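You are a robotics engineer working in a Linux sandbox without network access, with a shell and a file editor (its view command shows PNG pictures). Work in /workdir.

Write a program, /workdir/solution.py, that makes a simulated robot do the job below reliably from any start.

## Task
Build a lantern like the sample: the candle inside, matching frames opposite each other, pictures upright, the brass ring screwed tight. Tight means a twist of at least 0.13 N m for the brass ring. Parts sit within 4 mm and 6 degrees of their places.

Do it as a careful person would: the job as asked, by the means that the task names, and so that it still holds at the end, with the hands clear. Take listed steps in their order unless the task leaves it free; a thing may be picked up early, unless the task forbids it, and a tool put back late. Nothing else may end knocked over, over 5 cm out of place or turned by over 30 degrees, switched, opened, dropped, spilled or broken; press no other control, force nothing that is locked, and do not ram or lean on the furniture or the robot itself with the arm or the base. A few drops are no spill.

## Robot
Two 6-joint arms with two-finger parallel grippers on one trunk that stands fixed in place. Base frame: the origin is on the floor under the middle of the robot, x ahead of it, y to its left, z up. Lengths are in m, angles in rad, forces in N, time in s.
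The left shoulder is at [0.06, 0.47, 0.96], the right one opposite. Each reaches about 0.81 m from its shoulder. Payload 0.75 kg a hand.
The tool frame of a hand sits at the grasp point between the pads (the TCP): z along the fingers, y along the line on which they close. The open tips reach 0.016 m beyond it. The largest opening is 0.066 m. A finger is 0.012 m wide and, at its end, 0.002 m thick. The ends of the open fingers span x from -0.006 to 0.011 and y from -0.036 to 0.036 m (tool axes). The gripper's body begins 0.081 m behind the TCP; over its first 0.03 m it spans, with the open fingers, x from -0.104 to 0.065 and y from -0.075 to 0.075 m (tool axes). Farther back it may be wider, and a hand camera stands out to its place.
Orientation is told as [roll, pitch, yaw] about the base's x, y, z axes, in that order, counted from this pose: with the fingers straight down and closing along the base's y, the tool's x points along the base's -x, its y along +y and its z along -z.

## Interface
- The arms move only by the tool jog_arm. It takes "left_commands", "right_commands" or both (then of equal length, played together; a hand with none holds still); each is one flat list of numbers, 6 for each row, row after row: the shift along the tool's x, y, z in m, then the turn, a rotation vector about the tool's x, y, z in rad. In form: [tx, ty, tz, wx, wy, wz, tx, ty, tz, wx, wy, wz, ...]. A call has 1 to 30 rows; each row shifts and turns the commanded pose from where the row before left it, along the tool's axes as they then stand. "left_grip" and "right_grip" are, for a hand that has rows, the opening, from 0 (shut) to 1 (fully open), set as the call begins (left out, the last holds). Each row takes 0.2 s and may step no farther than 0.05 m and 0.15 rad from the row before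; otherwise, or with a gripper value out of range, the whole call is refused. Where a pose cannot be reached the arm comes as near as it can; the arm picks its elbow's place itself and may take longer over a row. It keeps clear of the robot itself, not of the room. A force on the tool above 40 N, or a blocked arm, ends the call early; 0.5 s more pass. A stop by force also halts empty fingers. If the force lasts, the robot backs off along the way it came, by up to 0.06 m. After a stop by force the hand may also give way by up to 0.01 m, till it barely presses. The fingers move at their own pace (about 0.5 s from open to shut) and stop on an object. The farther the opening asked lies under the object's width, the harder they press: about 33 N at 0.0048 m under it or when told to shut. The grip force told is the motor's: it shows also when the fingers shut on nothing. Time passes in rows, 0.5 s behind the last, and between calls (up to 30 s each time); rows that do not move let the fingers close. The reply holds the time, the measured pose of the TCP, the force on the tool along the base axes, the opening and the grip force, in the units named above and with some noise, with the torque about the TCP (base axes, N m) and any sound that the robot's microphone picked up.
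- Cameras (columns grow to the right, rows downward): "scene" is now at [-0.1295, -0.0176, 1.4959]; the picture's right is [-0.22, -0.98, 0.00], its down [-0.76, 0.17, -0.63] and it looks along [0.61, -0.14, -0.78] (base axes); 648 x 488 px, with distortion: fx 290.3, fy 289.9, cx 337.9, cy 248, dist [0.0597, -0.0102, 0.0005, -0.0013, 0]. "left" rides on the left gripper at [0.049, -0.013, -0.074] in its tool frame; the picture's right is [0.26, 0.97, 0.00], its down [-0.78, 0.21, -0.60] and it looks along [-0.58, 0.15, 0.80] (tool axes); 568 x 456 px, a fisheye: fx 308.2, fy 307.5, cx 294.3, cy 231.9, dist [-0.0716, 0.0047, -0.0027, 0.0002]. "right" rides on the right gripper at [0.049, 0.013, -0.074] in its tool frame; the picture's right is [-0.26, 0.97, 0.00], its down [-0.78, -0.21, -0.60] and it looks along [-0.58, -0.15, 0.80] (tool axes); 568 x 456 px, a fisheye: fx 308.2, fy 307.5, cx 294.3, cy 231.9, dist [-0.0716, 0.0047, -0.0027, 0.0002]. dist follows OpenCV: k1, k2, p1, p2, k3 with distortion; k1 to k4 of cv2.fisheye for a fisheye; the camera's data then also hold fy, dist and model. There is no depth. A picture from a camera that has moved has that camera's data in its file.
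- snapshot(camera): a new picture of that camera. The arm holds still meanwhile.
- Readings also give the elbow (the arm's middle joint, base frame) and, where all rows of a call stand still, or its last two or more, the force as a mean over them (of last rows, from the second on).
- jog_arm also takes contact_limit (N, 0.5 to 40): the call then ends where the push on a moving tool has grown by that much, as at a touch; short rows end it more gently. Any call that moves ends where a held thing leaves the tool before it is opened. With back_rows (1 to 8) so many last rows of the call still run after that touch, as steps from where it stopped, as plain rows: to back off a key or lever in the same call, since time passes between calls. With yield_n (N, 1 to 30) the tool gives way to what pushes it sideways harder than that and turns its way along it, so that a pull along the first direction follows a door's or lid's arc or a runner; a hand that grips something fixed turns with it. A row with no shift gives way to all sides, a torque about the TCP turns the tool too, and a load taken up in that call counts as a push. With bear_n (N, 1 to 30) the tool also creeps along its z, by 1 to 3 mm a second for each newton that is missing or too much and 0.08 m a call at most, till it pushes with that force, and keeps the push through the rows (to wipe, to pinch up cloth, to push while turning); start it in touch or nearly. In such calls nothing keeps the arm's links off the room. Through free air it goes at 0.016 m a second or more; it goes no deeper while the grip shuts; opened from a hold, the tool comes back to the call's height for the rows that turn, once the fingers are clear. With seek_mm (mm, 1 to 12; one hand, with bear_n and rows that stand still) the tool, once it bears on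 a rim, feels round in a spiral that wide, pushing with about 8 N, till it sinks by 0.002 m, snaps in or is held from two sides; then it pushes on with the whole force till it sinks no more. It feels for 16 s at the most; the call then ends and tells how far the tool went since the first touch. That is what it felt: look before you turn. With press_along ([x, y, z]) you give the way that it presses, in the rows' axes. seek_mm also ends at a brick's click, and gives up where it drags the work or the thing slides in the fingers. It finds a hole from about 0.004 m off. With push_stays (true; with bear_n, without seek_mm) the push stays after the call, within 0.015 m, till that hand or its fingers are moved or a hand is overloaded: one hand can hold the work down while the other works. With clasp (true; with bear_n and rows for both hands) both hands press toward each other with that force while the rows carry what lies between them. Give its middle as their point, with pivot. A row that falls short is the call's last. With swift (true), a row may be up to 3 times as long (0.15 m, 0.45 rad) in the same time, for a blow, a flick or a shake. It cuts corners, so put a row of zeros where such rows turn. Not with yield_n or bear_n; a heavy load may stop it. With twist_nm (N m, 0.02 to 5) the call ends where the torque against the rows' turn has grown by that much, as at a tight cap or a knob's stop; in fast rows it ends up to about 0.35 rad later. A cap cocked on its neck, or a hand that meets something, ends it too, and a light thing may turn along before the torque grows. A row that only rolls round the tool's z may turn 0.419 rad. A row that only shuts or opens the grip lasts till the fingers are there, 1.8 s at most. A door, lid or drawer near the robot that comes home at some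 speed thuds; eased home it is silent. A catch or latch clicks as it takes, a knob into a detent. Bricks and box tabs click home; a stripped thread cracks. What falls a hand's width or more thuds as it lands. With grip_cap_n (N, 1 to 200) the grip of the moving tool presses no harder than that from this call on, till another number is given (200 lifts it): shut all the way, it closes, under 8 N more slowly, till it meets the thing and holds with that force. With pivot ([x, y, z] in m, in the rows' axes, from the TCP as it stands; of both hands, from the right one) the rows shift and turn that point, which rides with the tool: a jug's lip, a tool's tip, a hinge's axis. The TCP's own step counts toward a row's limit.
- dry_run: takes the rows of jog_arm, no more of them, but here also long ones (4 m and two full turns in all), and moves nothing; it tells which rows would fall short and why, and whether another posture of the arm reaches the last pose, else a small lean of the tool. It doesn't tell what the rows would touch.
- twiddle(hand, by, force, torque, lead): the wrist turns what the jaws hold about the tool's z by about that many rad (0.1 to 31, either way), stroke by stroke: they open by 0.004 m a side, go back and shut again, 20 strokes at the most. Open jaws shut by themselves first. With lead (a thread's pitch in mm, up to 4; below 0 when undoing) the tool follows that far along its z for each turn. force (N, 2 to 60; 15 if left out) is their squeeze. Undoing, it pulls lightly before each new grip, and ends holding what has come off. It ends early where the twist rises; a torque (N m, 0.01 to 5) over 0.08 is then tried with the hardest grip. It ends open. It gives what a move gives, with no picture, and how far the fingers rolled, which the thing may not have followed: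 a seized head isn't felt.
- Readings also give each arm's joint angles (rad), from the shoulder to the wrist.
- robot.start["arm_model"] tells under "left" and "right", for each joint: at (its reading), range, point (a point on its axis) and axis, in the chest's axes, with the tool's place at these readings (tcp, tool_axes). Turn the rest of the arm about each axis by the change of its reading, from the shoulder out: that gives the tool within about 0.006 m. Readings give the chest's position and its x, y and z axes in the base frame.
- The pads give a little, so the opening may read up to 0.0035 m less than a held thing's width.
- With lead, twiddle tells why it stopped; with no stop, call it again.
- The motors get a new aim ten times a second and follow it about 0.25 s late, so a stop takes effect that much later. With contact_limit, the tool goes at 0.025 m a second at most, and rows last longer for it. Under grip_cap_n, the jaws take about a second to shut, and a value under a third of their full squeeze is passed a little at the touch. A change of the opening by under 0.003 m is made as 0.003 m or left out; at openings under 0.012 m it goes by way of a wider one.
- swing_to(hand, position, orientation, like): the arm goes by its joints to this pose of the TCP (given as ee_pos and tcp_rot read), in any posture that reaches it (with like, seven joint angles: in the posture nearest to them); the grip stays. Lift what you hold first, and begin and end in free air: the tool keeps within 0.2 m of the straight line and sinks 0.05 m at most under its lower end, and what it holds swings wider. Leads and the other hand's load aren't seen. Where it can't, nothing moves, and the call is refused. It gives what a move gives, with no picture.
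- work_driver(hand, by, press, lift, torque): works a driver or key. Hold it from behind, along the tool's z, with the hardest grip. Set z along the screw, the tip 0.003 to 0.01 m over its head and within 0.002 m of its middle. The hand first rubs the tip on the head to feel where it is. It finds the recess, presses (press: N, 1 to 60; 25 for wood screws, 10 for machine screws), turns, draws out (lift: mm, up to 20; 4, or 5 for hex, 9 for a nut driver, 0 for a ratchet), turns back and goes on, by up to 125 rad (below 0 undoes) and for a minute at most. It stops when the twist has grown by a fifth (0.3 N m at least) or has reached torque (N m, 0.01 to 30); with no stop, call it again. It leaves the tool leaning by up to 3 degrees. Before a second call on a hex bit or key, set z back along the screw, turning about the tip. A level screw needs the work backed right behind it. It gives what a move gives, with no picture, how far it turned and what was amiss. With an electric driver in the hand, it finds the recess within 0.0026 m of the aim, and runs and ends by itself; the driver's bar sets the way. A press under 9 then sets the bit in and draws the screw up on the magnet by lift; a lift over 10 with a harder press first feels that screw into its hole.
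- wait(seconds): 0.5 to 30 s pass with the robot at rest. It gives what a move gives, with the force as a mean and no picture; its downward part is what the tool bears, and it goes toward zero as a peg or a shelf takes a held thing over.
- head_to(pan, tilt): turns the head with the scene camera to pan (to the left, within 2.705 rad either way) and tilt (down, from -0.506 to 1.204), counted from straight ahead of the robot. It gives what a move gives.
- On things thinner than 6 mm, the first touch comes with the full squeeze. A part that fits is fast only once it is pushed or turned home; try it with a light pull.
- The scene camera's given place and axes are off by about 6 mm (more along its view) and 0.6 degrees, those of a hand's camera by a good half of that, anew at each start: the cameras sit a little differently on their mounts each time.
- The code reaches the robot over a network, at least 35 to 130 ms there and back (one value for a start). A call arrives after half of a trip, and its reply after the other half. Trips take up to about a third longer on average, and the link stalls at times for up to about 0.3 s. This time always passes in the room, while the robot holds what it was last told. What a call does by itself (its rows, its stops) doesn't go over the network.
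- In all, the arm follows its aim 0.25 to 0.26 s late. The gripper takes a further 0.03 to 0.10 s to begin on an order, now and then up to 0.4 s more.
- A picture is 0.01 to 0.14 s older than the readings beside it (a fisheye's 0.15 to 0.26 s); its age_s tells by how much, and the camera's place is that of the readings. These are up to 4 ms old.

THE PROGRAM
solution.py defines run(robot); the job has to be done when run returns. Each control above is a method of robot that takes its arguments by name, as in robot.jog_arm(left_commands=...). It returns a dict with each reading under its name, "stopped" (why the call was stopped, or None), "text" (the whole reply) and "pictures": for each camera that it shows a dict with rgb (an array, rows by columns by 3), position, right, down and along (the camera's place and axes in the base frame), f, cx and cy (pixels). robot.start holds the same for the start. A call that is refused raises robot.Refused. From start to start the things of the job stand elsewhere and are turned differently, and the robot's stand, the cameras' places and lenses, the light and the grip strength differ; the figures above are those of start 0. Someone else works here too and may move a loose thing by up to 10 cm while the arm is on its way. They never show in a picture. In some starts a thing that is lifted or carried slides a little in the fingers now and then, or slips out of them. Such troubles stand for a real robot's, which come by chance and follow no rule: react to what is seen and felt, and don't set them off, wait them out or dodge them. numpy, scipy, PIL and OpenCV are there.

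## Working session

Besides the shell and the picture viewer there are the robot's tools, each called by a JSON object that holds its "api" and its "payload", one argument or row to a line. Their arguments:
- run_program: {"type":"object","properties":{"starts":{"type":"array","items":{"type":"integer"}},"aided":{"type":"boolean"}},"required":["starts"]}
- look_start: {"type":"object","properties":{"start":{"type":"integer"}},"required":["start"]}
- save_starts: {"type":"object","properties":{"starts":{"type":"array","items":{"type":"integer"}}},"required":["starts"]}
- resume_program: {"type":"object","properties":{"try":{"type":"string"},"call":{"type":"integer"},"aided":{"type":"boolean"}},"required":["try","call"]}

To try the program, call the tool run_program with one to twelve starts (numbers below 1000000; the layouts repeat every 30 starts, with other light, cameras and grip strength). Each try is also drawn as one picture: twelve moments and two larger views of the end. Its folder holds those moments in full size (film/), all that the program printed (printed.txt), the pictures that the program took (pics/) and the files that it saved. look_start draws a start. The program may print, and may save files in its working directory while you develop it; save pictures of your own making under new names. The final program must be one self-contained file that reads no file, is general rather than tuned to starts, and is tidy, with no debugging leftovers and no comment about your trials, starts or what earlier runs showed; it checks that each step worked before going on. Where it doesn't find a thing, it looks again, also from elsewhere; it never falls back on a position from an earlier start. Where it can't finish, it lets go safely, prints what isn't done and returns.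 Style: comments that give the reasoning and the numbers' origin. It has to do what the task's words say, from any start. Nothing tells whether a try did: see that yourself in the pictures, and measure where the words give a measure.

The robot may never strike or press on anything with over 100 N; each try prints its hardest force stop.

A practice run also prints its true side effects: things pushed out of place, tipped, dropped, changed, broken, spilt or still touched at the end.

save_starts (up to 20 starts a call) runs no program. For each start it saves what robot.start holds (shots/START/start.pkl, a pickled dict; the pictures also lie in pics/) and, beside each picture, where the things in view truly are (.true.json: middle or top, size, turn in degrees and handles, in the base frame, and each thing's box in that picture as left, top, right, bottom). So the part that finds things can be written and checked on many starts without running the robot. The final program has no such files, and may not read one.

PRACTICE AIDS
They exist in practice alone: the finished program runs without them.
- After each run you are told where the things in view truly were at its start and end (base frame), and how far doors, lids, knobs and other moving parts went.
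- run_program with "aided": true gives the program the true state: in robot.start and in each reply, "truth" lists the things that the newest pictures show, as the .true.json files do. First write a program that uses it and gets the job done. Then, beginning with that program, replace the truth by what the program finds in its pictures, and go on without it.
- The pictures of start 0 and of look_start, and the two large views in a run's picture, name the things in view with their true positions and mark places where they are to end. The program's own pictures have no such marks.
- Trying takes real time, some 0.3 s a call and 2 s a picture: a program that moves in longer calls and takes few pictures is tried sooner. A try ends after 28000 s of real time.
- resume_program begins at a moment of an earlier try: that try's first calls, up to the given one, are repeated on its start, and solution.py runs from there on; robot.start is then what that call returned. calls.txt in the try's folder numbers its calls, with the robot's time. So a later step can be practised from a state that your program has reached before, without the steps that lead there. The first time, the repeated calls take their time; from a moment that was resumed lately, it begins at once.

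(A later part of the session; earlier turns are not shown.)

```bash
cd /workdir; ls; ls src dev; wc -l src/*
```

```text
__pycache__
bak
dev
pics
runs
shots
solution.py
src
start0
tmp
dev:
dbg.py
dry.py
dryall.sh
e1.py
e2.py
e3.py
e4.py
e5.py
e6.py
e7.py
e8.py
e9.py
fake.py
fit0.py
kin0.py
m.py
mk.sh
mont.py
off.py
summ.py
tune.py
vis0.py
xk.py
xlib.py

src:
a_geometry.py
b_arm.py
c_shapes.py
d_vision.py
e_survey.py
f_cell.py
g_job.py
   89 src/a_geometry.py
  286 src/b_arm.py
  229 src/c_shapes.py
  296 src/d_vision.py
   62 src/e_survey.py
  136 src/f_cell.py
  231 src/g_job.py
 1329 total
```

```bash
cd /workdir; cat src/a_geometry.py src/b_arm.py
```

```text
import functools
import itertools

import cv2
import numpy as np
from scipy.optimize import least_squares
from scipy.spatial import ConvexHull
from scipy.spatial.transform import Rotation

MM = 0.001
DEG = np.pi / 180
X, Y, Z = np.eye(3)


class Trouble(Exception):
    """A step did not work; the message says what was seen or felt."""


# ---------------------------------------------------------------- geometry
# A pose is a 4 x 4 matrix; a twist is a shift and a rotation vector.

def shift(x=0.0, y=0.0, z=0.0):
    T = np.eye(4)
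    T[:3, 3] = x, y, z
    return T


def turn(vector):
    T = np.eye(4)
    T[:3, :3] = cv2.Rodrigues(np.asarray(vector, float))[0]
    return T


def frame(origin, x, y, z):
    T = shift(*origin)
    T[:3, :3] = np.column_stack([x, y, z])
    return T


def twist(six):
    return shift(*six[:3]) @ turn(six[3:])


def twist_of(T):
    return np.r_[T[:3, 3], Rotation.from_matrix(T[:3, :3]).as_rotvec()]


def inv(T):
    return np.linalg.inv(T)


def carry(T, points):
    return np.asarray(points) @ T[:3, :3].T + T[:3, 3]


def unit(v):
    return v / (np.linalg.norm(v, axis=-1, keepdims=True) + 1e-12)


def norm(v):
    return np.linalg.norm(v, axis=-1)


def wrap(angle, period=2 * np.pi):
    return (angle + period / 2) % period - period / 2


def heading(v):
    return np.arctan2(v[1], v[0])


def level(azimuth):
    return np.array([np.cos(azimuth), np.sin(azimuth), 0.0])


def standing(position, yaw):
    return shift(*position) @ turn(yaw * Z)


def lean_of(T):
    """The angle between a thing's own z and the vertical."""
    return np.arccos(np.clip(T[2, 2], -1, 1))


def pointing(position, azimuth, tilt):
    """A tool pose with level jaws: the fingers point down, tilted towards
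    the azimuth, and the hand's camera is on the side that they come from."""
    return standing(position, azimuth) @ turn((np.pi - tilt) * Y)


# -------------------------------------------------------------------- arms
# Link lengths and joint ranges as robot.start["arm_model"] gives them.
ELBOW = np.array([0.0595, 0.0, 0.3])
FOREARM = 0.3
WRIST_TO_TCP = 0.1998
JOINT_LOW = np.array([-3.054, -1.815, 0.035, -3.054, -1.833, -3.054])
JOINT_HIGH = np.array([3.054, 1.222, 3.107, 3.054, 2.199, 3.054])
STRETCH = 0.598        # shoulder to wrist; the elbow is straight at 0.606
OPENING = 0.066
STRIDE = 0.025         # of a row in free air


class Arm:
    """One arm, moved in true coordinates.

    Two things lie between a command and the true tool: the dead band of each
    joint, which shows in the readings, and an offset of each joint, which
    shows only in pictures (see Survey). Both are taken out here.
    """

    def __init__(self, link, hand):
        self.link, self.hand = link, hand
        side = 1 if hand == 'left' else -1
        self.shoulder = np.array([0.06, 0.47 * side, 0.9601])
        self.sense = np.array([-side, 1, 1, -side, 1, -side])
        self.offsets = np.zeros(6)
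        self.read(link.robot.start)
        picture = link.robot.start['pictures'][hand]
        self.told_mount = inv(self.fk(self.q)) @ camera_pose(picture)
        self.mount = self.told_mount.copy()
        self.load = None                # the Body in the jaws
        self.hold = np.eye(4)           # and its pose in the tool frame
        self.resume(self.fk(self.q))

    def resume(self, command):
        """Take up from a commanded pose that the robot has set itself."""
        self.command, self.goal = command, self.tool()
        self.aim = self.q.copy()        # the joint readings that are meant
        self.trim = np.zeros(6)         # what feedback has added to them
        self.way = np.zeros(6)          # the edge of its band a joint is at

    def elbow(self, q):
        return (shift(*self.shoulder) @ turn(q[0] * Z) @ turn(q[1] * Y)
                @ shift(*ELBOW) @ turn(q[2] * Y))

    def fk(self, q):
        return (self.elbow(q) @ shift(z=FOREARM) @ turn(q[3] * Z)
                @ turn(q[4] * Y) @ turn(q[5] * Z) @ shift(z=WRIST_TO_TCP))

    def jacobian(self, q, tip=np.eye(4)):
        back = inv(self.fk(q) @ tip)
        return np.column_stack([twist_of(back @ self.fk(q + d) @ tip) / 1e-6
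                                for d in np.eye(6) * 1e-6])

    def wrist(self, T):
        return T[:3, 3] - WRIST_TO_TCP * T[:3, 2]

    def stretch(self, T):
        return norm(self.wrist(T) - self.shoulder)

    def ik(self, T):
        """Joint angles with the elbow up and the wrist bent down."""
        w = self.wrist(T) - self.shoulder
        upper = norm(ELBOW)
        cosine = (w @ w - upper ** 2 - FOREARM ** 2) / (2 * upper * FOREARM)
        bend = np.arccos(np.clip(cosine, -1, 1))
        crank = np.arctan2(ELBOW[0], ELBOW[2])
        rise = np.arctan2(norm(w[:2]), w[2]) - np.arctan2(
            FOREARM * np.sin(bend), upper + FOREARM * np.cos(bend))
        M = (turn(heading(w) * Z) @ turn((rise + bend) * Y)).T @ T
        return np.array([heading(w), rise - crank, bend + crank,
                         np.arctan2(M[1, 2], M[0, 2]),
                         np.arccos(np.clip(M[2, 2], -1, 1)),
                         np.arctan2(M[2, 1], -M[2, 0])])

    def reaches(self, T, spare=0.0):
        """Whether a true pose is in reach, with some metres to spare, and
        clear of the arm's own foot, its stops and the straight wrist."""
        q = self.ik(T) - self.offsets
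        margin = 0.05 + 5 * spare
        return (self.stretch(T) < STRETCH - spare
                and norm(T[:2, 3] - self.shoulder[:2]) > 0.2
                and 0.42 < q[2] < 2.65 - margin
                and q[4] > 0.15 + margin and abs(q[3]) < 2.0
                and (q > JOINT_LOW + margin).all()
                and (q < JOINT_HIGH - margin).all())

    def read(self, reply):
        # Angles are told to 0.1 degree but the TCP's place to 0.1 mm, so the
        # joints are mended to agree with that place.
        q = np.delete(reply[self.hand + '_joint angles'], 2) * self.sense
        T = self.fk(q)
        J = self.jacobian(q)[:3]
        off = T[:3, :3].T @ (reply[self.hand + '_ee_pos'] - T[:3, 3])
        self.q = q + J.T @ np.linalg.solve(J @ J.T + 0.005 * np.eye(3), off)
        self.width = reply[self.hand + '_gripper_width']
        self.squeeze = reply[self.hand + '_finger_force']
        self.force = np.array(reply[self.hand + '_ft_force'])
        self.torque = np.array(reply[self.hand + '_ft_torque'])

    def tool(self):
        return self.fk(self.q + self.offsets)

    def bodies(self, T, width=None):
        """The hand, the forearm and the load, with the tool at a pose."""
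        width = round(self.width if width is None else width, 3)
        bodies = [Body('hand', hand_shape(width), T),
                  Body('forearm', FOREARM_SHAPE, self.elbow(self.ik(T)))]
        if self.load:
            bodies.append(Body('load', self.load.shape, T @ self.hold))
        return bodies

    def raised(self, T, rise):
        """The pose so much higher, drawn in if that is out of reach."""
        T = shift(z=rise) @ T
        w = self.wrist(T) - self.shoulder
        limit = np.sqrt(max((STRETCH - 5 * MM) ** 2 - w[2] ** 2, 0.01))
        return shift(*w[:2] * min(limit / norm(w[:2]) - 1, 0)) @ T

    def above(self, T, lift):
        """The pose so much higher. Where the reach ends it lies aside by up
        to a fifth of that, along the jaws' line: there the parts leave room."""
        aside = T[:3, 1] * np.sign(T[:3, 1] @ (self.shoulder - T[:3, 3]))
        for share in np.linspace(0, 0.2, 5):
            high = shift(*lift * (Z + share * aside)) @ T
            if self.reaches(high, 8 * MM):
                break
        return high

    def swing(self, T):
        """Go by the joints. This also ties the command to a known pose."""
        rpy = Rotation.from_matrix(T[:3, :3] @ np.diag([-1, 1, -1]))
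        self.link.call('swing_to', hand=self.hand, position=T[:3, 3].tolist(),
                       orientation=rpy.as_euler('xyz').tolist())
        self.resume(T)

    def line(self, start, goal, step):
        """Poses from start to goal, or None if one is out of reach. The wrist
        goes straight, since that line never leaves the ball of reach."""
        spin = twist_of(inv(start) @ goal)[3:]
        length = norm(goal[:3, 3] - start[:3, 3])
        a, b = self.wrist(start), self.wrist(goal)
        spins = [spin]
        if norm(spin) > 1.5:            # the wrist's stop may be in the way
            spins.append(spin - 2 * np.pi * unit(spin))
        for spin in spins:
            count = int(np.ceil(max(length, norm(spin) / 4, 1e-6) / step))
            poses = []
            for s in np.arange(1, count + 1) / count:
                T = start @ turn(s * spin)
                T[:3, 3] = a + s * (b - a) + WRIST_TO_TCP * T[:3, 2]
                poses.append(T)
            joints = np.array([self.ik(T) for T in [start] + poses])
            if (abs(np.diff(joints, axis=0)).max() < 0.7
                    and all(self.reaches(T, -3 * MM) for T in poses[1:])
                    and self.reaches(goal, -3 * MM)):
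                return poses
        return None

    def play(self, commands, **options):
        """Send commanded poses as rows; True if they all ran."""
        rows = []
        for T in commands:
            six = twist_of(inv(self.command) @ T)
            count = int(max(norm(six[:3]) / 0.048, norm(six[3:]) / 0.14)) + 1
            start = self.command
            for s in np.arange(1, count + 1) / count:
                ahead = start @ twist(s * six)
                rows.append(twist_of(inv(self.command) @ ahead))
                self.command = ahead
        for first in range(0, len(rows), 30):
            options[self.hand + '_commands'] = np.ravel(
                rows[first:first + 30]).tolist()
            reply = self.link.call('jog_arm', **options)
            if reply['stopped'] or 'out of reach' in reply['text']:
                self.resume(self.fk(self.q))
                return False
        return True

    def band(self, q):
        """Friction leaves each joint anywhere in a band beside its command.
        These are the bands' middles and half widths (rad), fitted to logged
        moves. The shoulder's grows with the lever of the arm's weight."""
        T = self.fk(q)
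        middle = (0.35 * self.elbow(q)[:3, 3] + 0.4 * self.wrist(T)
                  + 0.25 * T[:3, 3])
        lever = (middle - self.shoulder) @ level(q[0])
        return (np.array([0.8, 4 + 50 * lever, 6.5, 0, 0.5, 0]) * 1e-3,
                np.array([2.3, 6 + 35 * lever, 7, 2.5, 2.5, 2.5]) * 1e-3)

    def drive(self, aims, rest, **options):
        """Take the joints through a list of readings, then rest for some
        rows. The command of a joint that reverses jumps across its band."""
        commands = []
        for aim in aims:
            moving = abs(aim - self.aim) > 4e-4
            way = np.where(moving, np.sign(aim - self.aim), self.way)
            middle, half = self.band(aim)
            if not commands and (way != self.way).any():
                commands.append(self.fk(self.aim - middle + way * half))
            self.way, self.aim = way, np.where(moving, aim, self.aim)
            commands.append(self.fk(self.aim - middle + way * half))
        if not self.play(commands + commands[-1:] * rest, **options):
            raise Trouble(f'the {self.hand} arm was stopped on its way')

    def path(self, start, goals, step=STRIDE):
        """Poses through the goals, with a halt at each corner, which the
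        lagging arm would cut otherwise."""
        poses = []
        for a, b in zip([start, *goals], goals):
            leg = self.line(a, b, step)
            if leg is None:
                return None
            poses += [a] + leg
        return poses

    def move(self, *goals, step=STRIDE, rest=0, **options):
        """Go through true poses, by so many metres a row. A goal beyond a
        contact is a gentle push, of about 0.4 N a millimetre."""
        poses = self.path(self.goal, goals, step)
        if poses is None:
            raise Trouble(f'a pose is out of reach of the {self.hand} arm')
        self.goal = poses[-1]
        self.drive([self.ik(T) - self.offsets + self.trim for T in poses[1:]],
                   rest, **options)

    def miss(self, tip=np.eye(4)):
        """The twist from a point that rides with the tool to its goal."""
        return twist_of(inv(self.tool() @ tip) @ self.goal @ tip)

    def learn(self, gain, tip=np.eye(4)):
        """Trim the next moves by a share of what the last one has missed.
        Errors that hardly move the point are scatter, and are left."""
        weight = np.array([1, 1, 1, 0.1, 0.1, 0.1])
        J = weight[:, None] * self.jacobian(self.q, tip)
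        self.trim += np.linalg.solve(J.T @ J + 6e-4 * np.eye(6),
                                     J.T @ (weight * gain * self.miss(tip)))

    def glide(self, goals, tip=np.eye(4)):
        """Come down through goals in a row, in free air. The joints then
        keep their ways, so that their misses stay alike and can be trimmed
        away, down to the 0.5 mm by which each row scatters."""
        for goal in goals:
            self.move(goal, step=0.008, rest=1)
            # A stretched arm misses its height by up to 9 mm.
            if (self.tool() - goal)[2, 3] > 14 * MM:
                raise Trouble(f'the {self.hand} hand has met something')
            self.learn(0.5, tip)

    def seek(self, force, width):
        """Let the robot feel for a hole under the load, in a spiral."""
        self.link.call('jog_arm', bear_n=force, seek_mm=width / MM,
                       press_along=(-self.tool()[2, :3]).tolist(),
                       **{self.hand + '_commands': [0.0] * 18})
        self.resume(self.fk(self.q))

    def grip(self, width, force=200):
        """Set the jaws' opening (m); 0 shuts them on what is between."""
        self.play([self.command], grip_cap_n=force,
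                  **{self.hand + '_grip': float(min(width / OPENING, 1))})


def camera_pose(picture):
    T = frame(picture['position'], picture['right'], picture['down'],
              picture['along'])
    return twist(twist_of(T))


class Link:
    """The robot, with the arms' readings kept up to date."""

    def __init__(self, robot):
        self.robot = robot
        self.arms = [Arm(self, 'left'), Arm(self, 'right')]

    def call(self, name, **arguments):
        try:
            reply = getattr(self.robot, name)(**arguments)
        except self.robot.Refused as refusal:
            raise Trouble(f'{name} was refused: {refusal}') from None
        if 'left_ee_pos' in reply:
            for arm in self.arms:
                arm.read(reply)
        return reply
```

```bash
cd /workdir; cat src/c_shapes.py src/d_vision.py
```

```text
# ------------------------------------------------------------------ shapes

def box(length, width, low, high, x=0.0, y=0.0):
    return [(x + i * length / 2, y + j * width / 2, z)
            for i in (-1, 1) for j in (-1, 1) for z in (low, high)]


class Shape:
    """A rigid model: convex solids, which hide and block, and points along
    its edges, which are sought in pictures. Each point has the way its edge
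    runs, the normals of the two faces that meet there, and a colour. A point
    with a radius lies on the centre line of a round part instead."""

    def __init__(self):
        self.solids, self.corners, self.colours = [], [], []
        self.points = np.zeros((0, 13))
        self.dots = np.zeros((0, 3))        # along the solids' edges

    def point(self, at, along, first, second, colour, radius=0.0):
        self.points = np.vstack([self.points,
                                 np.r_[at, along, first, second, radius]])
        self.colours.append(colour)

    def edge(self, a, b, first, second, colour, radius=0.0, pitch=4 * MM):
        a, b = np.array(a), np.array(b)
        inset = 2.5 * MM / norm(b - a)          # blur rounds the corners off
        for s in np.linspace(inset, 1 - inset, int(norm(b - a) / pitch) + 1):
            self.point(a + s * (b - a), unit(b - a), first, second, colour,
                       radius)

    def solid(self, corners, colour=None):
        hull = ConvexHull(corners)
        self.corners.append(np.array(corners))
        self.solids.append(np.unique(hull.equations.round(6), axis=0))
        normals = hull.equations[:, :3]
        for i, others in enumerate(hull.neighbors):
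            for k, j in enumerate(others):
                if i < j and normals[i] @ normals[j] < 0.99:
                    a, b = hull.points[np.delete(hull.simplices[i], k)]
                    self.dots = np.vstack([self.dots, np.linspace(
                        a, b, int(norm(b - a) / 0.015) + 2)])
                    if colour and norm(b - a) > 7 * MM:
                        self.edge(a, b, normals[i], normals[j], colour)
        self.dots = np.unique(self.dots.round(5), axis=0)
        self.middle = self.dots.mean(axis=0)
        self.radius = norm(self.dots - self.middle).max()
        return self

    def outside(self, points):
        """How far the nearest point lies outside (less, off a corner)."""
        return min((planes[:, :3] @ points.T + planes[:, 3:]).max(0).min()
                   for planes in self.solids)

    def hole(self, T, length, width, colour):
        """The rim of an oblong hole in the face that is T's x-y plane."""
        corners = carry(T, [(i * length / 2, j * width / 2, 0) for i, j in
                            ((-1, -1), (1, -1), (1, 1), (-1, 1))])
        for a, b in zip(corners, np.roll(corners, -1, axis=0)):
            self.edge(a, b, T[:3, 2], np.cross(T[:3, 2], unit(b - a)), colour)

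    def rim(self, radius, z, face, outward, colour):
        for angle in np.arange(32) * np.pi / 16:
            out = level(angle)
            self.point(radius * out + z * Z, np.cross(Z, out), face * Z,
                       outward * out, colour)

    def cylinder(self, radius, low, high, colour):
        self.solid([radius * level(angle) + z * Z for z in (low, high)
                    for angle in np.arange(12) * np.pi / 6])
        self.rim(radius, low, -1, 1, colour)
        self.rim(radius, high, 1, 1, colour)
        for side in (-1, 1):
            self.edge(low * Z, high * Z, Z, Z, colour, side * radius, 2 * MM)
        return self

    def add(self, other, T):
        for corners in other.corners:
            self.solid(carry(T, corners))
        points = other.points.copy()
        for k in range(0, 12, 3):
            points[:, k:k + 3] = points[:, k:k + 3] @ T[:3, :3].T
        points[:, :3] += T[:3, 3]
        self.points = np.vstack([self.points, points])
        self.colours += other.colours
        return self


class Body:
    """A shape at a pose. Its doubt is the spread of the twist, in its own
    axes, by which that pose may be wrong."""

    def __init__(self, name, shape, T, doubt=None):
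        self.riders = {}        # the bodies that stand in it, and their places
        self.name, self.shape, self.T = name, shape, T
        self.doubt = doubt
        self.support = 0.0      # the share of its edges that a fit has found
        self.seen = 0           # the edge points that were in view

    @property
    def T(self):
        return self._T

    @T.setter
    def T(self, T):
        self._T = T
        for rider, place in self.riders.items():
            rider.T = T @ place

    def gap(self, other):
        """About how far two bodies are apart; below 0 if they overlap."""
        a, b = self.shape, other.shape
        apart = (norm(carry(self.T, a.middle) - carry(other.T, b.middle))
                 - a.radius - b.radius)
        if apart > 0.04:
            return apart
        T = inv(self.T) @ other.T
        return min(a.outside(carry(T, b.dots)),
                   b.outside(carry(inv(T), a.dots)))


# The parts' measures (m), taken from close pictures. Each has its origin in
# the middle of its underside.
TABLE = 0.75
BASE_SIDE, BASE_HIGH = 0.136, 0.026
HOLES_AT, HOLE_DEEP = 0.050, 0.012      # sockets and slots, from the middle
POST_SIDE, POST_LONG = 0.016, 0.116
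FRAME_WIDE, FRAME_THICK, FRAME_LONG = 0.076, 0.012, 0.114
CANDLE_RADIUS, CANDLE_LONG = 0.019, 0.060
WINDOW, WINDOW_AT = (0.056, 0.086), 0.061
CAP_SIDE, CAP_TOP, STUD_TOP = 0.036, 0.059, 0.066
SKIRT_DEEP = 0.011
NUT_RADIUS, NUT_HIGH = 0.012, 0.011
EYE_AT, EYE_RADIUS, WIRE_RADIUS = 0.0295, 0.015, 0.0028
QUARTERS = [turn(k * np.pi / 2 * Z) for k in range(4)]


def base_shape():
    shape = Shape().solid(box(BASE_SIDE, BASE_SIDE, 0, BASE_HIGH), 'wood')
    for quarter in QUARTERS:
        shape.hole(quarter @ shift(HOLES_AT, HOLES_AT, BASE_HIGH),
                   0.0167, 0.0167, 'wood')
        shape.hole(quarter @ shift(0, HOLES_AT, BASE_HIGH),
                   0.0767, 0.0127, 'wood')
    shape.rim(0.0196, BASE_HIGH, 1, -1, 'wood')
    return shape


def chamfered(length, width, high):
    """A bar whose ends taper by 1 mm a side over their last 2 mm."""
    return (box(length, width, 2 * MM, high - 2 * MM)
            + box(length - 2 * MM, width - 2 * MM, 0, high))


def frame_shape(colour):
    """Four rails round a clear pane, whose picture hides its middle."""
    whole = Shape().solid(chamfered(FRAME_WIDE, FRAME_THICK, FRAME_LONG), colour)
    shape = Shape()
    shape.points, shape.colours = whole.points, whole.colours
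    low, high = WINDOW_AT + np.array([-0.5, 0.5]) * WINDOW[1]
    rail = (FRAME_WIDE - WINDOW[0]) / 2
    for side in (-1, 1):
        shape.hole(shift(0, side * FRAME_THICK / 2, WINDOW_AT)
                   @ turn(-side * np.pi / 2 * X), *WINDOW, colour)
        shape.solid(box(rail, FRAME_THICK, 1 * MM, FRAME_LONG - 1 * MM,
                        side * (FRAME_WIDE - rail) / 2))
    for ends in ((1 * MM, low), (high, FRAME_LONG - 1 * MM)):
        shape.solid(box(FRAME_WIDE, FRAME_THICK, *ends))
    return shape.solid(box(0.036, 1 * MM, low + 0.02, high - 0.02))


def roof_shape():
    shape = Shape().solid(box(0.146, 0.146, SKIRT_DEEP, 0.014)
                          + box(CAP_SIDE, CAP_SIDE, 0.040, 0.040), 'red')
    shape.solid(box(0.136, 0.136, 0, SKIRT_DEEP))
    shape.solid(box(CAP_SIDE, CAP_SIDE, 0.040, CAP_TOP), 'white')
    return shape.solid(box(0.004, 0.004, CAP_TOP, STUD_TOP))


def ring_shape():
    """An eye nut: the eye stands on the nut, in the x-z plane."""
    shape = Shape().cylinder(NUT_RADIUS, 0, NUT_HIGH, 'brass')
    for angle in np.linspace(-70, 250, 28) * DEG:
        out = np.array([np.cos(angle), 0, np.sin(angle)])
        for side in (-1, 1):
            shape.point(EYE_AT * Z + EYE_RADIUS * out, np.cross(Y, out), Z, Z,
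                        'brass', side * WIRE_RADIUS)
    # The eye hides nothing of itself, so its solid is a mere leaf.
    return shape.solid([EYE_AT * Z + side * 0.2 * MM * Y
                        + (EYE_RADIUS + WIRE_RADIUS) * level(angle)[[0, 2, 1]]
                        for angle in np.arange(8) * np.pi / 4
                        for side in (-1, 1)])


def finger_shape(width):
    """The fingers in the tool frame, so far apart. Their measures (mm), and
    those of the rest of the hand, are from the other hand's pictures."""
    shape = Shape()
    for side in (-1, 1):
        shape.solid([(x * MM, side * (width / 2 + y * MM), z * MM)
                     for xs, ys, z in (((-4, 9), (0, 2), 16),
                                       ((-23, 27), (1, 25), -42),
                                       ((-17, 21), (3, 27), -81))
                     for x in xs for y in ys])
    return shape


@functools.lru_cache(None)
def hand_shape(width):
    """The fingers with the rail, the camera, the bracket and the wrist."""
    shape = finger_shape(width)
    for length, wide, low, high, x in ((58, 146, -102, -81, -1),
                                       (28, 52, -88, -66, 52),
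                                       (80, 50, -137, -95, -70),
                                       (66, 66, -225, -102, 0)):
        shape.solid(np.array(box(length, wide, low, high, x)) * MM)
    return shape


BASE, ROOF, RING = base_shape(), roof_shape(), ring_shape()
POST = Shape().solid(chamfered(POST_SIDE, POST_SIDE, POST_LONG), 'red')
FRAMES = {colour: frame_shape(colour) for colour in ('white', 'green')}
CANDLE = Shape().cylinder(CANDLE_RADIUS, 0, CANDLE_LONG, 'cream')
FOREARM_SHAPE = Shape().solid(box(0.07, 0.07, -0.03, FOREARM))
BOARD = Shape().solid(box(0.19, 0.21, 0, 0.018))
# The board's x runs from the frames to the posts, its y along their rows.
POST_PLACES = [shift(0.058, k * 0.052, 0.007) for k in (-1.5, -0.5, 0.5, 1.5)]
FRAME_PLACES = [shift(-0.093) @ place for place in POST_PLACES]


# ------------------------------------------------------------------ seeing

def soft(x):
    return 0.5 + 0.5 * np.tanh(x)


class View:
    """A hand camera's picture, with the pose that it was taken from."""

    def __init__(self, picture, T, doubt):
        self.T, self.doubt = T, doubt
        self.focal = np.array([picture['f'], picture['fy']], np.float32)
        self.centre = np.array([picture['cx'], picture['cy']], np.float32)
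        self.lens = [float(k) for k in picture['dist']]
        self.rgb = cv2.GaussianBlur(picture['rgb'].astype(np.float32) + 6,
                                    (0, 0), 0.6)
        rows, columns = np.indices(self.rgb.shape[:2])
        # The fisheye's picture ends in a circle of some 290 px.
        self.free = (np.hypot(columns - self.centre[0], rows - self.centre[1])
                     < 280).astype(np.uint8)
        self.free[:4] = self.free[-4:] = self.free[:, :4] = self.free[:, -4:] = 0
        self.near = []          # bodies that hide things from this camera
        self.likes, self.maps = {}, {}

    def project(self, P):
        """Pixels of points in the camera's axes (OpenCV's fisheye model)."""
        r = np.hypot(P[..., 0], P[..., 1]) + 1e-9
        angle = np.minimum(np.arctan2(r, P[..., 2]), 1.5)
        a2, k = angle * angle, self.lens
        bent = angle * (1 + a2 * (k[0] + a2 * (k[1] + a2 * (k[2] + a2 * k[3]))))
        return P[..., :2] * (bent / r)[..., None] * self.focal + self.centre

    def index(self, pixels):
        high, wide = self.free.shape
        return ((pixels[..., 1] + 0.5).astype(np.int32).clip(0, high - 1),
                (pixels[..., 0] + 0.5).astype(np.int32).clip(0, wide - 1))

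    def blank(self, shape, T):
        """Leave out the part of the picture that a shape covers."""
        for corners in shape.corners:
            P = carry(inv(self.T) @ T, corners)
            P = np.vstack([(P[:, None] * s + P * (1 - s)).reshape(-1, 3)
                           for s in (0.15, 0.3, 0.5)])
            P = P[P[:, 2] > 0.3 * norm(P)]
            if len(P):
                outline = cv2.convexHull(self.project(P).astype(np.int32))
                cv2.fillConvexPoly(self.free, outline, 0)
                cv2.polylines(self.free, [outline], True, 0, 9)

    def like(self, colour):
        """How much each pixel looks like a colour, from 0 to 1. Ratios of the
        channels are used, since light and exposure vary; the limits lie
        midway between the parts' colours and those of their surroundings."""
        if colour not in self.likes:
            r, g, b = cv2.split(cv2.log(self.rgb))
            rg, gb = r - g, g - b
            if colour == 'red':
                like = soft((rg - 0.62) / 0.2)
            elif colour == 'green':
                like = soft((-rg - 0.2) / 0.15)
            elif colour == 'brass':
                like = soft((gb - 0.85) / 0.25) * soft((0.6 - rg) / 0.15)
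            elif colour == 'white':
                like = soft((0.3 - abs(rg + gb)) / 0.12) * soft((g - 4) / 0.3)
            elif colour == 'cream':
                like = soft((0.4 - abs(rg)) / 0.1) * soft((g - 3.7) / 0.3)
            else:       # the base's wood, which is brighter than its holes
                like = (soft((rg + gb - 0.35) / 0.15) * soft((0.7 - rg) / 0.15)
                        * soft((r - cv2.blur(r, (13, 13))) / 0.06 + 0.5))
            self.likes[colour] = like.astype(np.float32)
        return self.likes[colour]

    def edge_maps(self, colour):
        """For 12 outward directions, how near each pixel is to such an edge
        of that colour. They serve the coarse search."""
        if colour not in self.maps:
            like, size = self.like(colour), self.free.shape[::-1]
            smooth = cv2.GaussianBlur(self.rgb, (0, 0), 0.8)
            bright = smooth.mean(axis=2) + 20
            dx = cv2.Sobel(smooth, cv2.CV_32F, 1, 0) / 4
            dy = cv2.Sobel(smooth, cv2.CV_32F, 0, 1) / 4
            maps = []
            for angle in np.arange(12) * np.pi / 6:
                c, s = float(np.cos(angle)), float(np.sin(angle))
                across = cv2.transform(abs(dx * c + dy * s)
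                                       - 0.6 * abs(dy * c - dx * s),
                                       np.ones((1, 3)) / 2)
                inner, outer = [cv2.warpAffine(
                    like, np.array([[1, 0, k * c], [0, 1, k * s]]), size)
                    for k in (2, -2)]
                weight = edge_weight(across.clip(0) / bright, inner, outer)
                weight = cv2.dilate(weight * self.free, np.ones((3, 3)))
                maps.append(cv2.GaussianBlur(weight, (0, 0), 1.5))
            self.maps[colour] = np.array(maps)
        return self.maps[colour]

    def outline(self, shape, T, others=(), every=1):
        """The edge points of a shape that should show from here: their places
        in its own axes, pixels, outward normals in the picture and colours."""
        points = shape.points[::every]
        P, along, first, second = (points[:, k:k + 3] for k in (0, 3, 6, 9))
        radius = points[:, 12:]
        eye = carry(inv(T), self.T[:3, 3])
        sight = unit(eye - P)
        facing = np.column_stack([(first * sight).sum(1),
                                  (second * sight).sum(1)])
        # Outward is away from the face that is turned most to the camera,
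        # and always away from a top face.
        own = (facing[:, 0] > facing[:, 1]) | ((first[:, 2] > 0.99)
                                               & (facing[:, 0] > 0.1))
        out = np.where(own[:, None], second, first)
        out -= (out * first).sum(1)[:, None] * first * own[:, None]
        out -= (out * second).sum(1)[:, None] * second * ~own[:, None]
        side = unit(np.cross(along, sight))
        slope = radius / norm(eye - P)[:, None]
        P = P + radius * (side * np.sqrt(1 - slope ** 2) + sight * slope)
        out = np.where(radius != 0, side * np.sign(radius), out)
        # A crease between two faces in view stands out only if it is sharp,
        # and if neither face is seen at a graze.
        crease = (facing.min(1) > 0.1) & ((first * second).sum(1) < 0.3)
        shown = np.where(radius[:, 0] != 0, abs((along * sight).sum(1)) < 0.96,
                         crease | (facing.prod(1) < 0))
        shown &= ~hidden(shape, eye, P)
        for other in (*others, *self.near):
            to_other = inv(other.T) @ T
            shown &= ~hidden(other.shape, carry(to_other, eye),
                             carry(to_other, P))
        to_camera = inv(self.T) @ T
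        pixels, ahead, beside = (self.project(carry(to_camera, P + 1e-4 * d))
                                 for d in (0, along, out))
        normals = unit(ahead - pixels)[:, ::-1] * [-1, 1]
        normals *= np.sign(((beside - pixels) * normals).sum(1))[:, None]
        colours = np.array(shape.colours[::every])
        return P[shown], pixels[shown], normals[shown], colours[shown]

    def edges_across(self, pixels, normals, colours, reach):
        """Where edges cross each normal within reach (px), and their worth."""
        steps = np.arange(-reach - 2, reach + 2.1, 0.5)
        line = pixels[:, None] + normals[:, None] * steps[:, None]
        sideways = normals[:, None, ::-1] * [-1.3, 1.3]

        def sample(picture):
            return sum(cv2.remap(picture, (line + k * sideways).astype(np.float32),
                                 None, cv2.INTER_CUBIC) for k in (-1, 0, 1)) / 3

        rgb, like = sample(self.rgb), np.zeros(line.shape[:2])
        for colour in set(colours):
            like[colours == colour] = sample(self.like(colour))[colours == colour]
        rise = norm(rgb[:, 4:] - rgb[:, :-4])
        before, peak, after = rise[:, 1:-3], rise[:, 2:-2], rise[:, 3:-1]
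        at = steps[4:-4] + 0.25 * (before - after) / np.minimum(
            before - 2 * peak + after, -1e-6)
        worth = edge_weight(peak / (rgb[:, 4:-4].mean(axis=2) + 20),
                            like[:, :-8], like[:, 8:])
        worth *= ((peak >= before) & (peak > after)
                  & self.free[self.index(line[:, 4:-4])].astype(bool))
        return at.clip(-reach - 1, reach + 1), worth.clip(0)


def edge_weight(contrast, inner, outer):
    """An edge counts if it stands out of the grain and has the part's colour
    inside, and the more if it has another colour outside."""
    square = contrast * contrast
    return square / (square + 0.012) * inner * (1 - 0.6 * outer)


def hidden(shape, eye, points):
    """Which points lie behind one of a shape's solids, seen from the eye."""
    result = np.zeros(len(points), bool)
    for planes in shape.solids:
        start = planes[:, :3] @ eye + planes[:, 3] + 0.3 * MM
        rate = (points - eye) @ planes[:, :3].T + 1e-12
        s = -start / rate
        result |= (np.where(rate < 0, s, 0).max(1).clip(0)
                   < np.where(rate > 0, s, 1).min(1).clip(None, 1))
    return result


def sliding(P, gradients):
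    """How pixels move along their normals with a twist of the points."""
    return np.hstack([gradients, np.cross(P, gradients)])


def fit(views, bodies, others=(), reach=6):
    """Move bodies and cameras, within their doubts, till the bodies' edges lie
    on the pictures' edges. Each point is drawn to all edges near it, by their
    worth, and "near" shrinks round by round, so that a wrong edge next to the
    right one does no harm. A last unknown takes up the 0.3 px by which blur
    shifts all edges in or out. Returns the covariance of the twists."""
    movers = list(bodies) + list(views)
    starts = [mover.T for mover in movers]
    prior = 1 / np.concatenate([mover.doubt for mover in movers] + [[0.3]]) ** 2
    for reach in (reach, max(reach / 2, 3), 2, 2):
        blocks = []
        for v, view in enumerate(views, len(bodies)):
            for b, body in enumerate(bodies):
                rest = [o for o in (*bodies, *others) if o is not body]
                found = view.outline(body.shape, body.T, rest)
                free = view.free[view.index(found[1])] > 0
                if not free.any():
                    continue
                P, pixels, normals, colours = (a[free] for a in found)
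                to_camera = inv(view.T) @ body.T
                C = carry(to_camera, P)
                G = np.column_stack([((view.project(C + d) - pixels) * normals)
                                     .sum(1) / 1e-6 for d in np.eye(3) * 1e-6])
                J = np.zeros((len(P), len(prior)))
                J[:, -1] = 1
                J[:, 6 * b:6 * b + 6] = sliding(P, G @ to_camera[:3, :3])
                J[:, 6 * v:6 * v + 6] = -sliding(C, G)
                blocks.append((J, np.full(len(P), b), *view.edges_across(
                    pixels, normals, colours, reach)))
        if not blocks:
            raise Trouble(f'the {bodies[0].name} is not in view')
        J, owner, at, worth = (np.concatenate(a) for a in zip(*blocks))
        done = np.concatenate([twist_of(inv(start) @ mover.T)
                               for start, mover in zip(starts, movers)] + [[0]])
        x = np.zeros(len(prior))
        for near in np.geomspace(reach / 2, max(reach / 5, 0.6), 8):
            pull = worth * np.exp(-0.5 * ((at - (J @ x)[:, None]) / near) ** 2)
            total = pull.sum(1) + 1e-9
            weight = total / (total + 0.15) / max(near, 1)
            H = J.T @ (J * weight[:, None]) + np.diag(prior)
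            x = np.linalg.solve(
                H, J.T @ (weight * (pull * at).sum(1) / total) - prior * done)
        for mover, six in zip(movers, x[:-1].reshape(-1, 6)):
            mover.T = mover.T @ twist(six)
    for b, body in enumerate(bodies):
        body.seen = int((owner == b).sum())
        body.support = (total[owner == b] / 0.2).clip(0, 1).sum() / max(body.seen, 1)
    return np.linalg.inv(H)[:-1, :-1]


def scan(views, shape, rest, span, yaws, others=(), count=4):
    """The likeliest poses of a shape that is shifted on the table by up to
    span from the pose `rest` and turned by one of the yaws."""
    step = 0.01 * norm(rest[:3, 3] - views[0].T[:3, 3])     # about 3 px
    tile = min(span, 0.04)
    ticks = np.arange(-tile, tile + step / 2, step)
    grid = np.array([(x, y, 0) for x in ticks for y in ticks])
    tiles = int(np.ceil(span / tile - 0.01))
    middles = (2 * np.arange(tiles) - tiles + 1) * tile
    every = len(shape.points) // 250 + 1
    found = []
    for middle in [(x, y) for x in middles for y in middles]:
        for yaw in yaws:
            T = standing(rest[:3, 3] + np.r_[middle, 0], yaw) @ shift(
                *-rest[:3, 3]) @ rest
            score, shown = np.zeros(len(grid)), np.zeros(len(grid))
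            for view in views:
                P, _, normals, colours = view.outline(shape, T, others, every)
                index = view.index(view.project(
                    carry(inv(view.T) @ T, P).astype(np.float32)[:, None]
                    + (grid @ view.T[:3, :3]).astype(np.float32)))
                way = np.round(heading(normals.T) * 6 / np.pi).astype(int) % 12
                for colour in set(colours):
                    mine = colours == colour
                    score += view.edge_maps(colour)[
                        way[mine, None], index[0][mine], index[1][mine]].sum(0)
                shown += 0.7 * view.free[index].sum(0) + 0.3 * len(P)
            score /= shown + 10
            found.append((score.max(), shift(*grid[score.argmax()]) @ T))
    best = []
    for _, T in sorted(found, key=lambda f: -f[0]):
        if len(best) < count and all(
                norm(twist_of(inv(B) @ T) * [1, 1, 1, 0.03, 0.03, 0.03]) > 0.012
                for B in best):
            best.append(T)
    return best


def find(views, body, span, yaws, others=(), reach=6):
    """Scan for a body round its pose, fit the likeliest poses and keep the
    best. Returns the fit's covariance."""
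    cameras = [view.T for view in views]
    trials = []
    for T in scan(views, body.shape, body.T, span, yaws, others):
        body.T = T
        try:
            cov = fit(views, [body], others, reach)
            trials.append((body.support * body.seen / (body.seen + 30),
                           body.T, body.support, body.seen, cov,
                           [view.T for view in views]))
        except Trouble:
            pass
        for view, T in zip(views, cameras):
            view.T = T
    if not trials:
        raise Trouble(f'the {body.name} is not in view')
    _, body.T, body.support, body.seen, cov, cameras = max(
        trials, key=lambda trial: trial[0])
    for view, T in zip(views, cameras):
        view.T = T
    return cov
```

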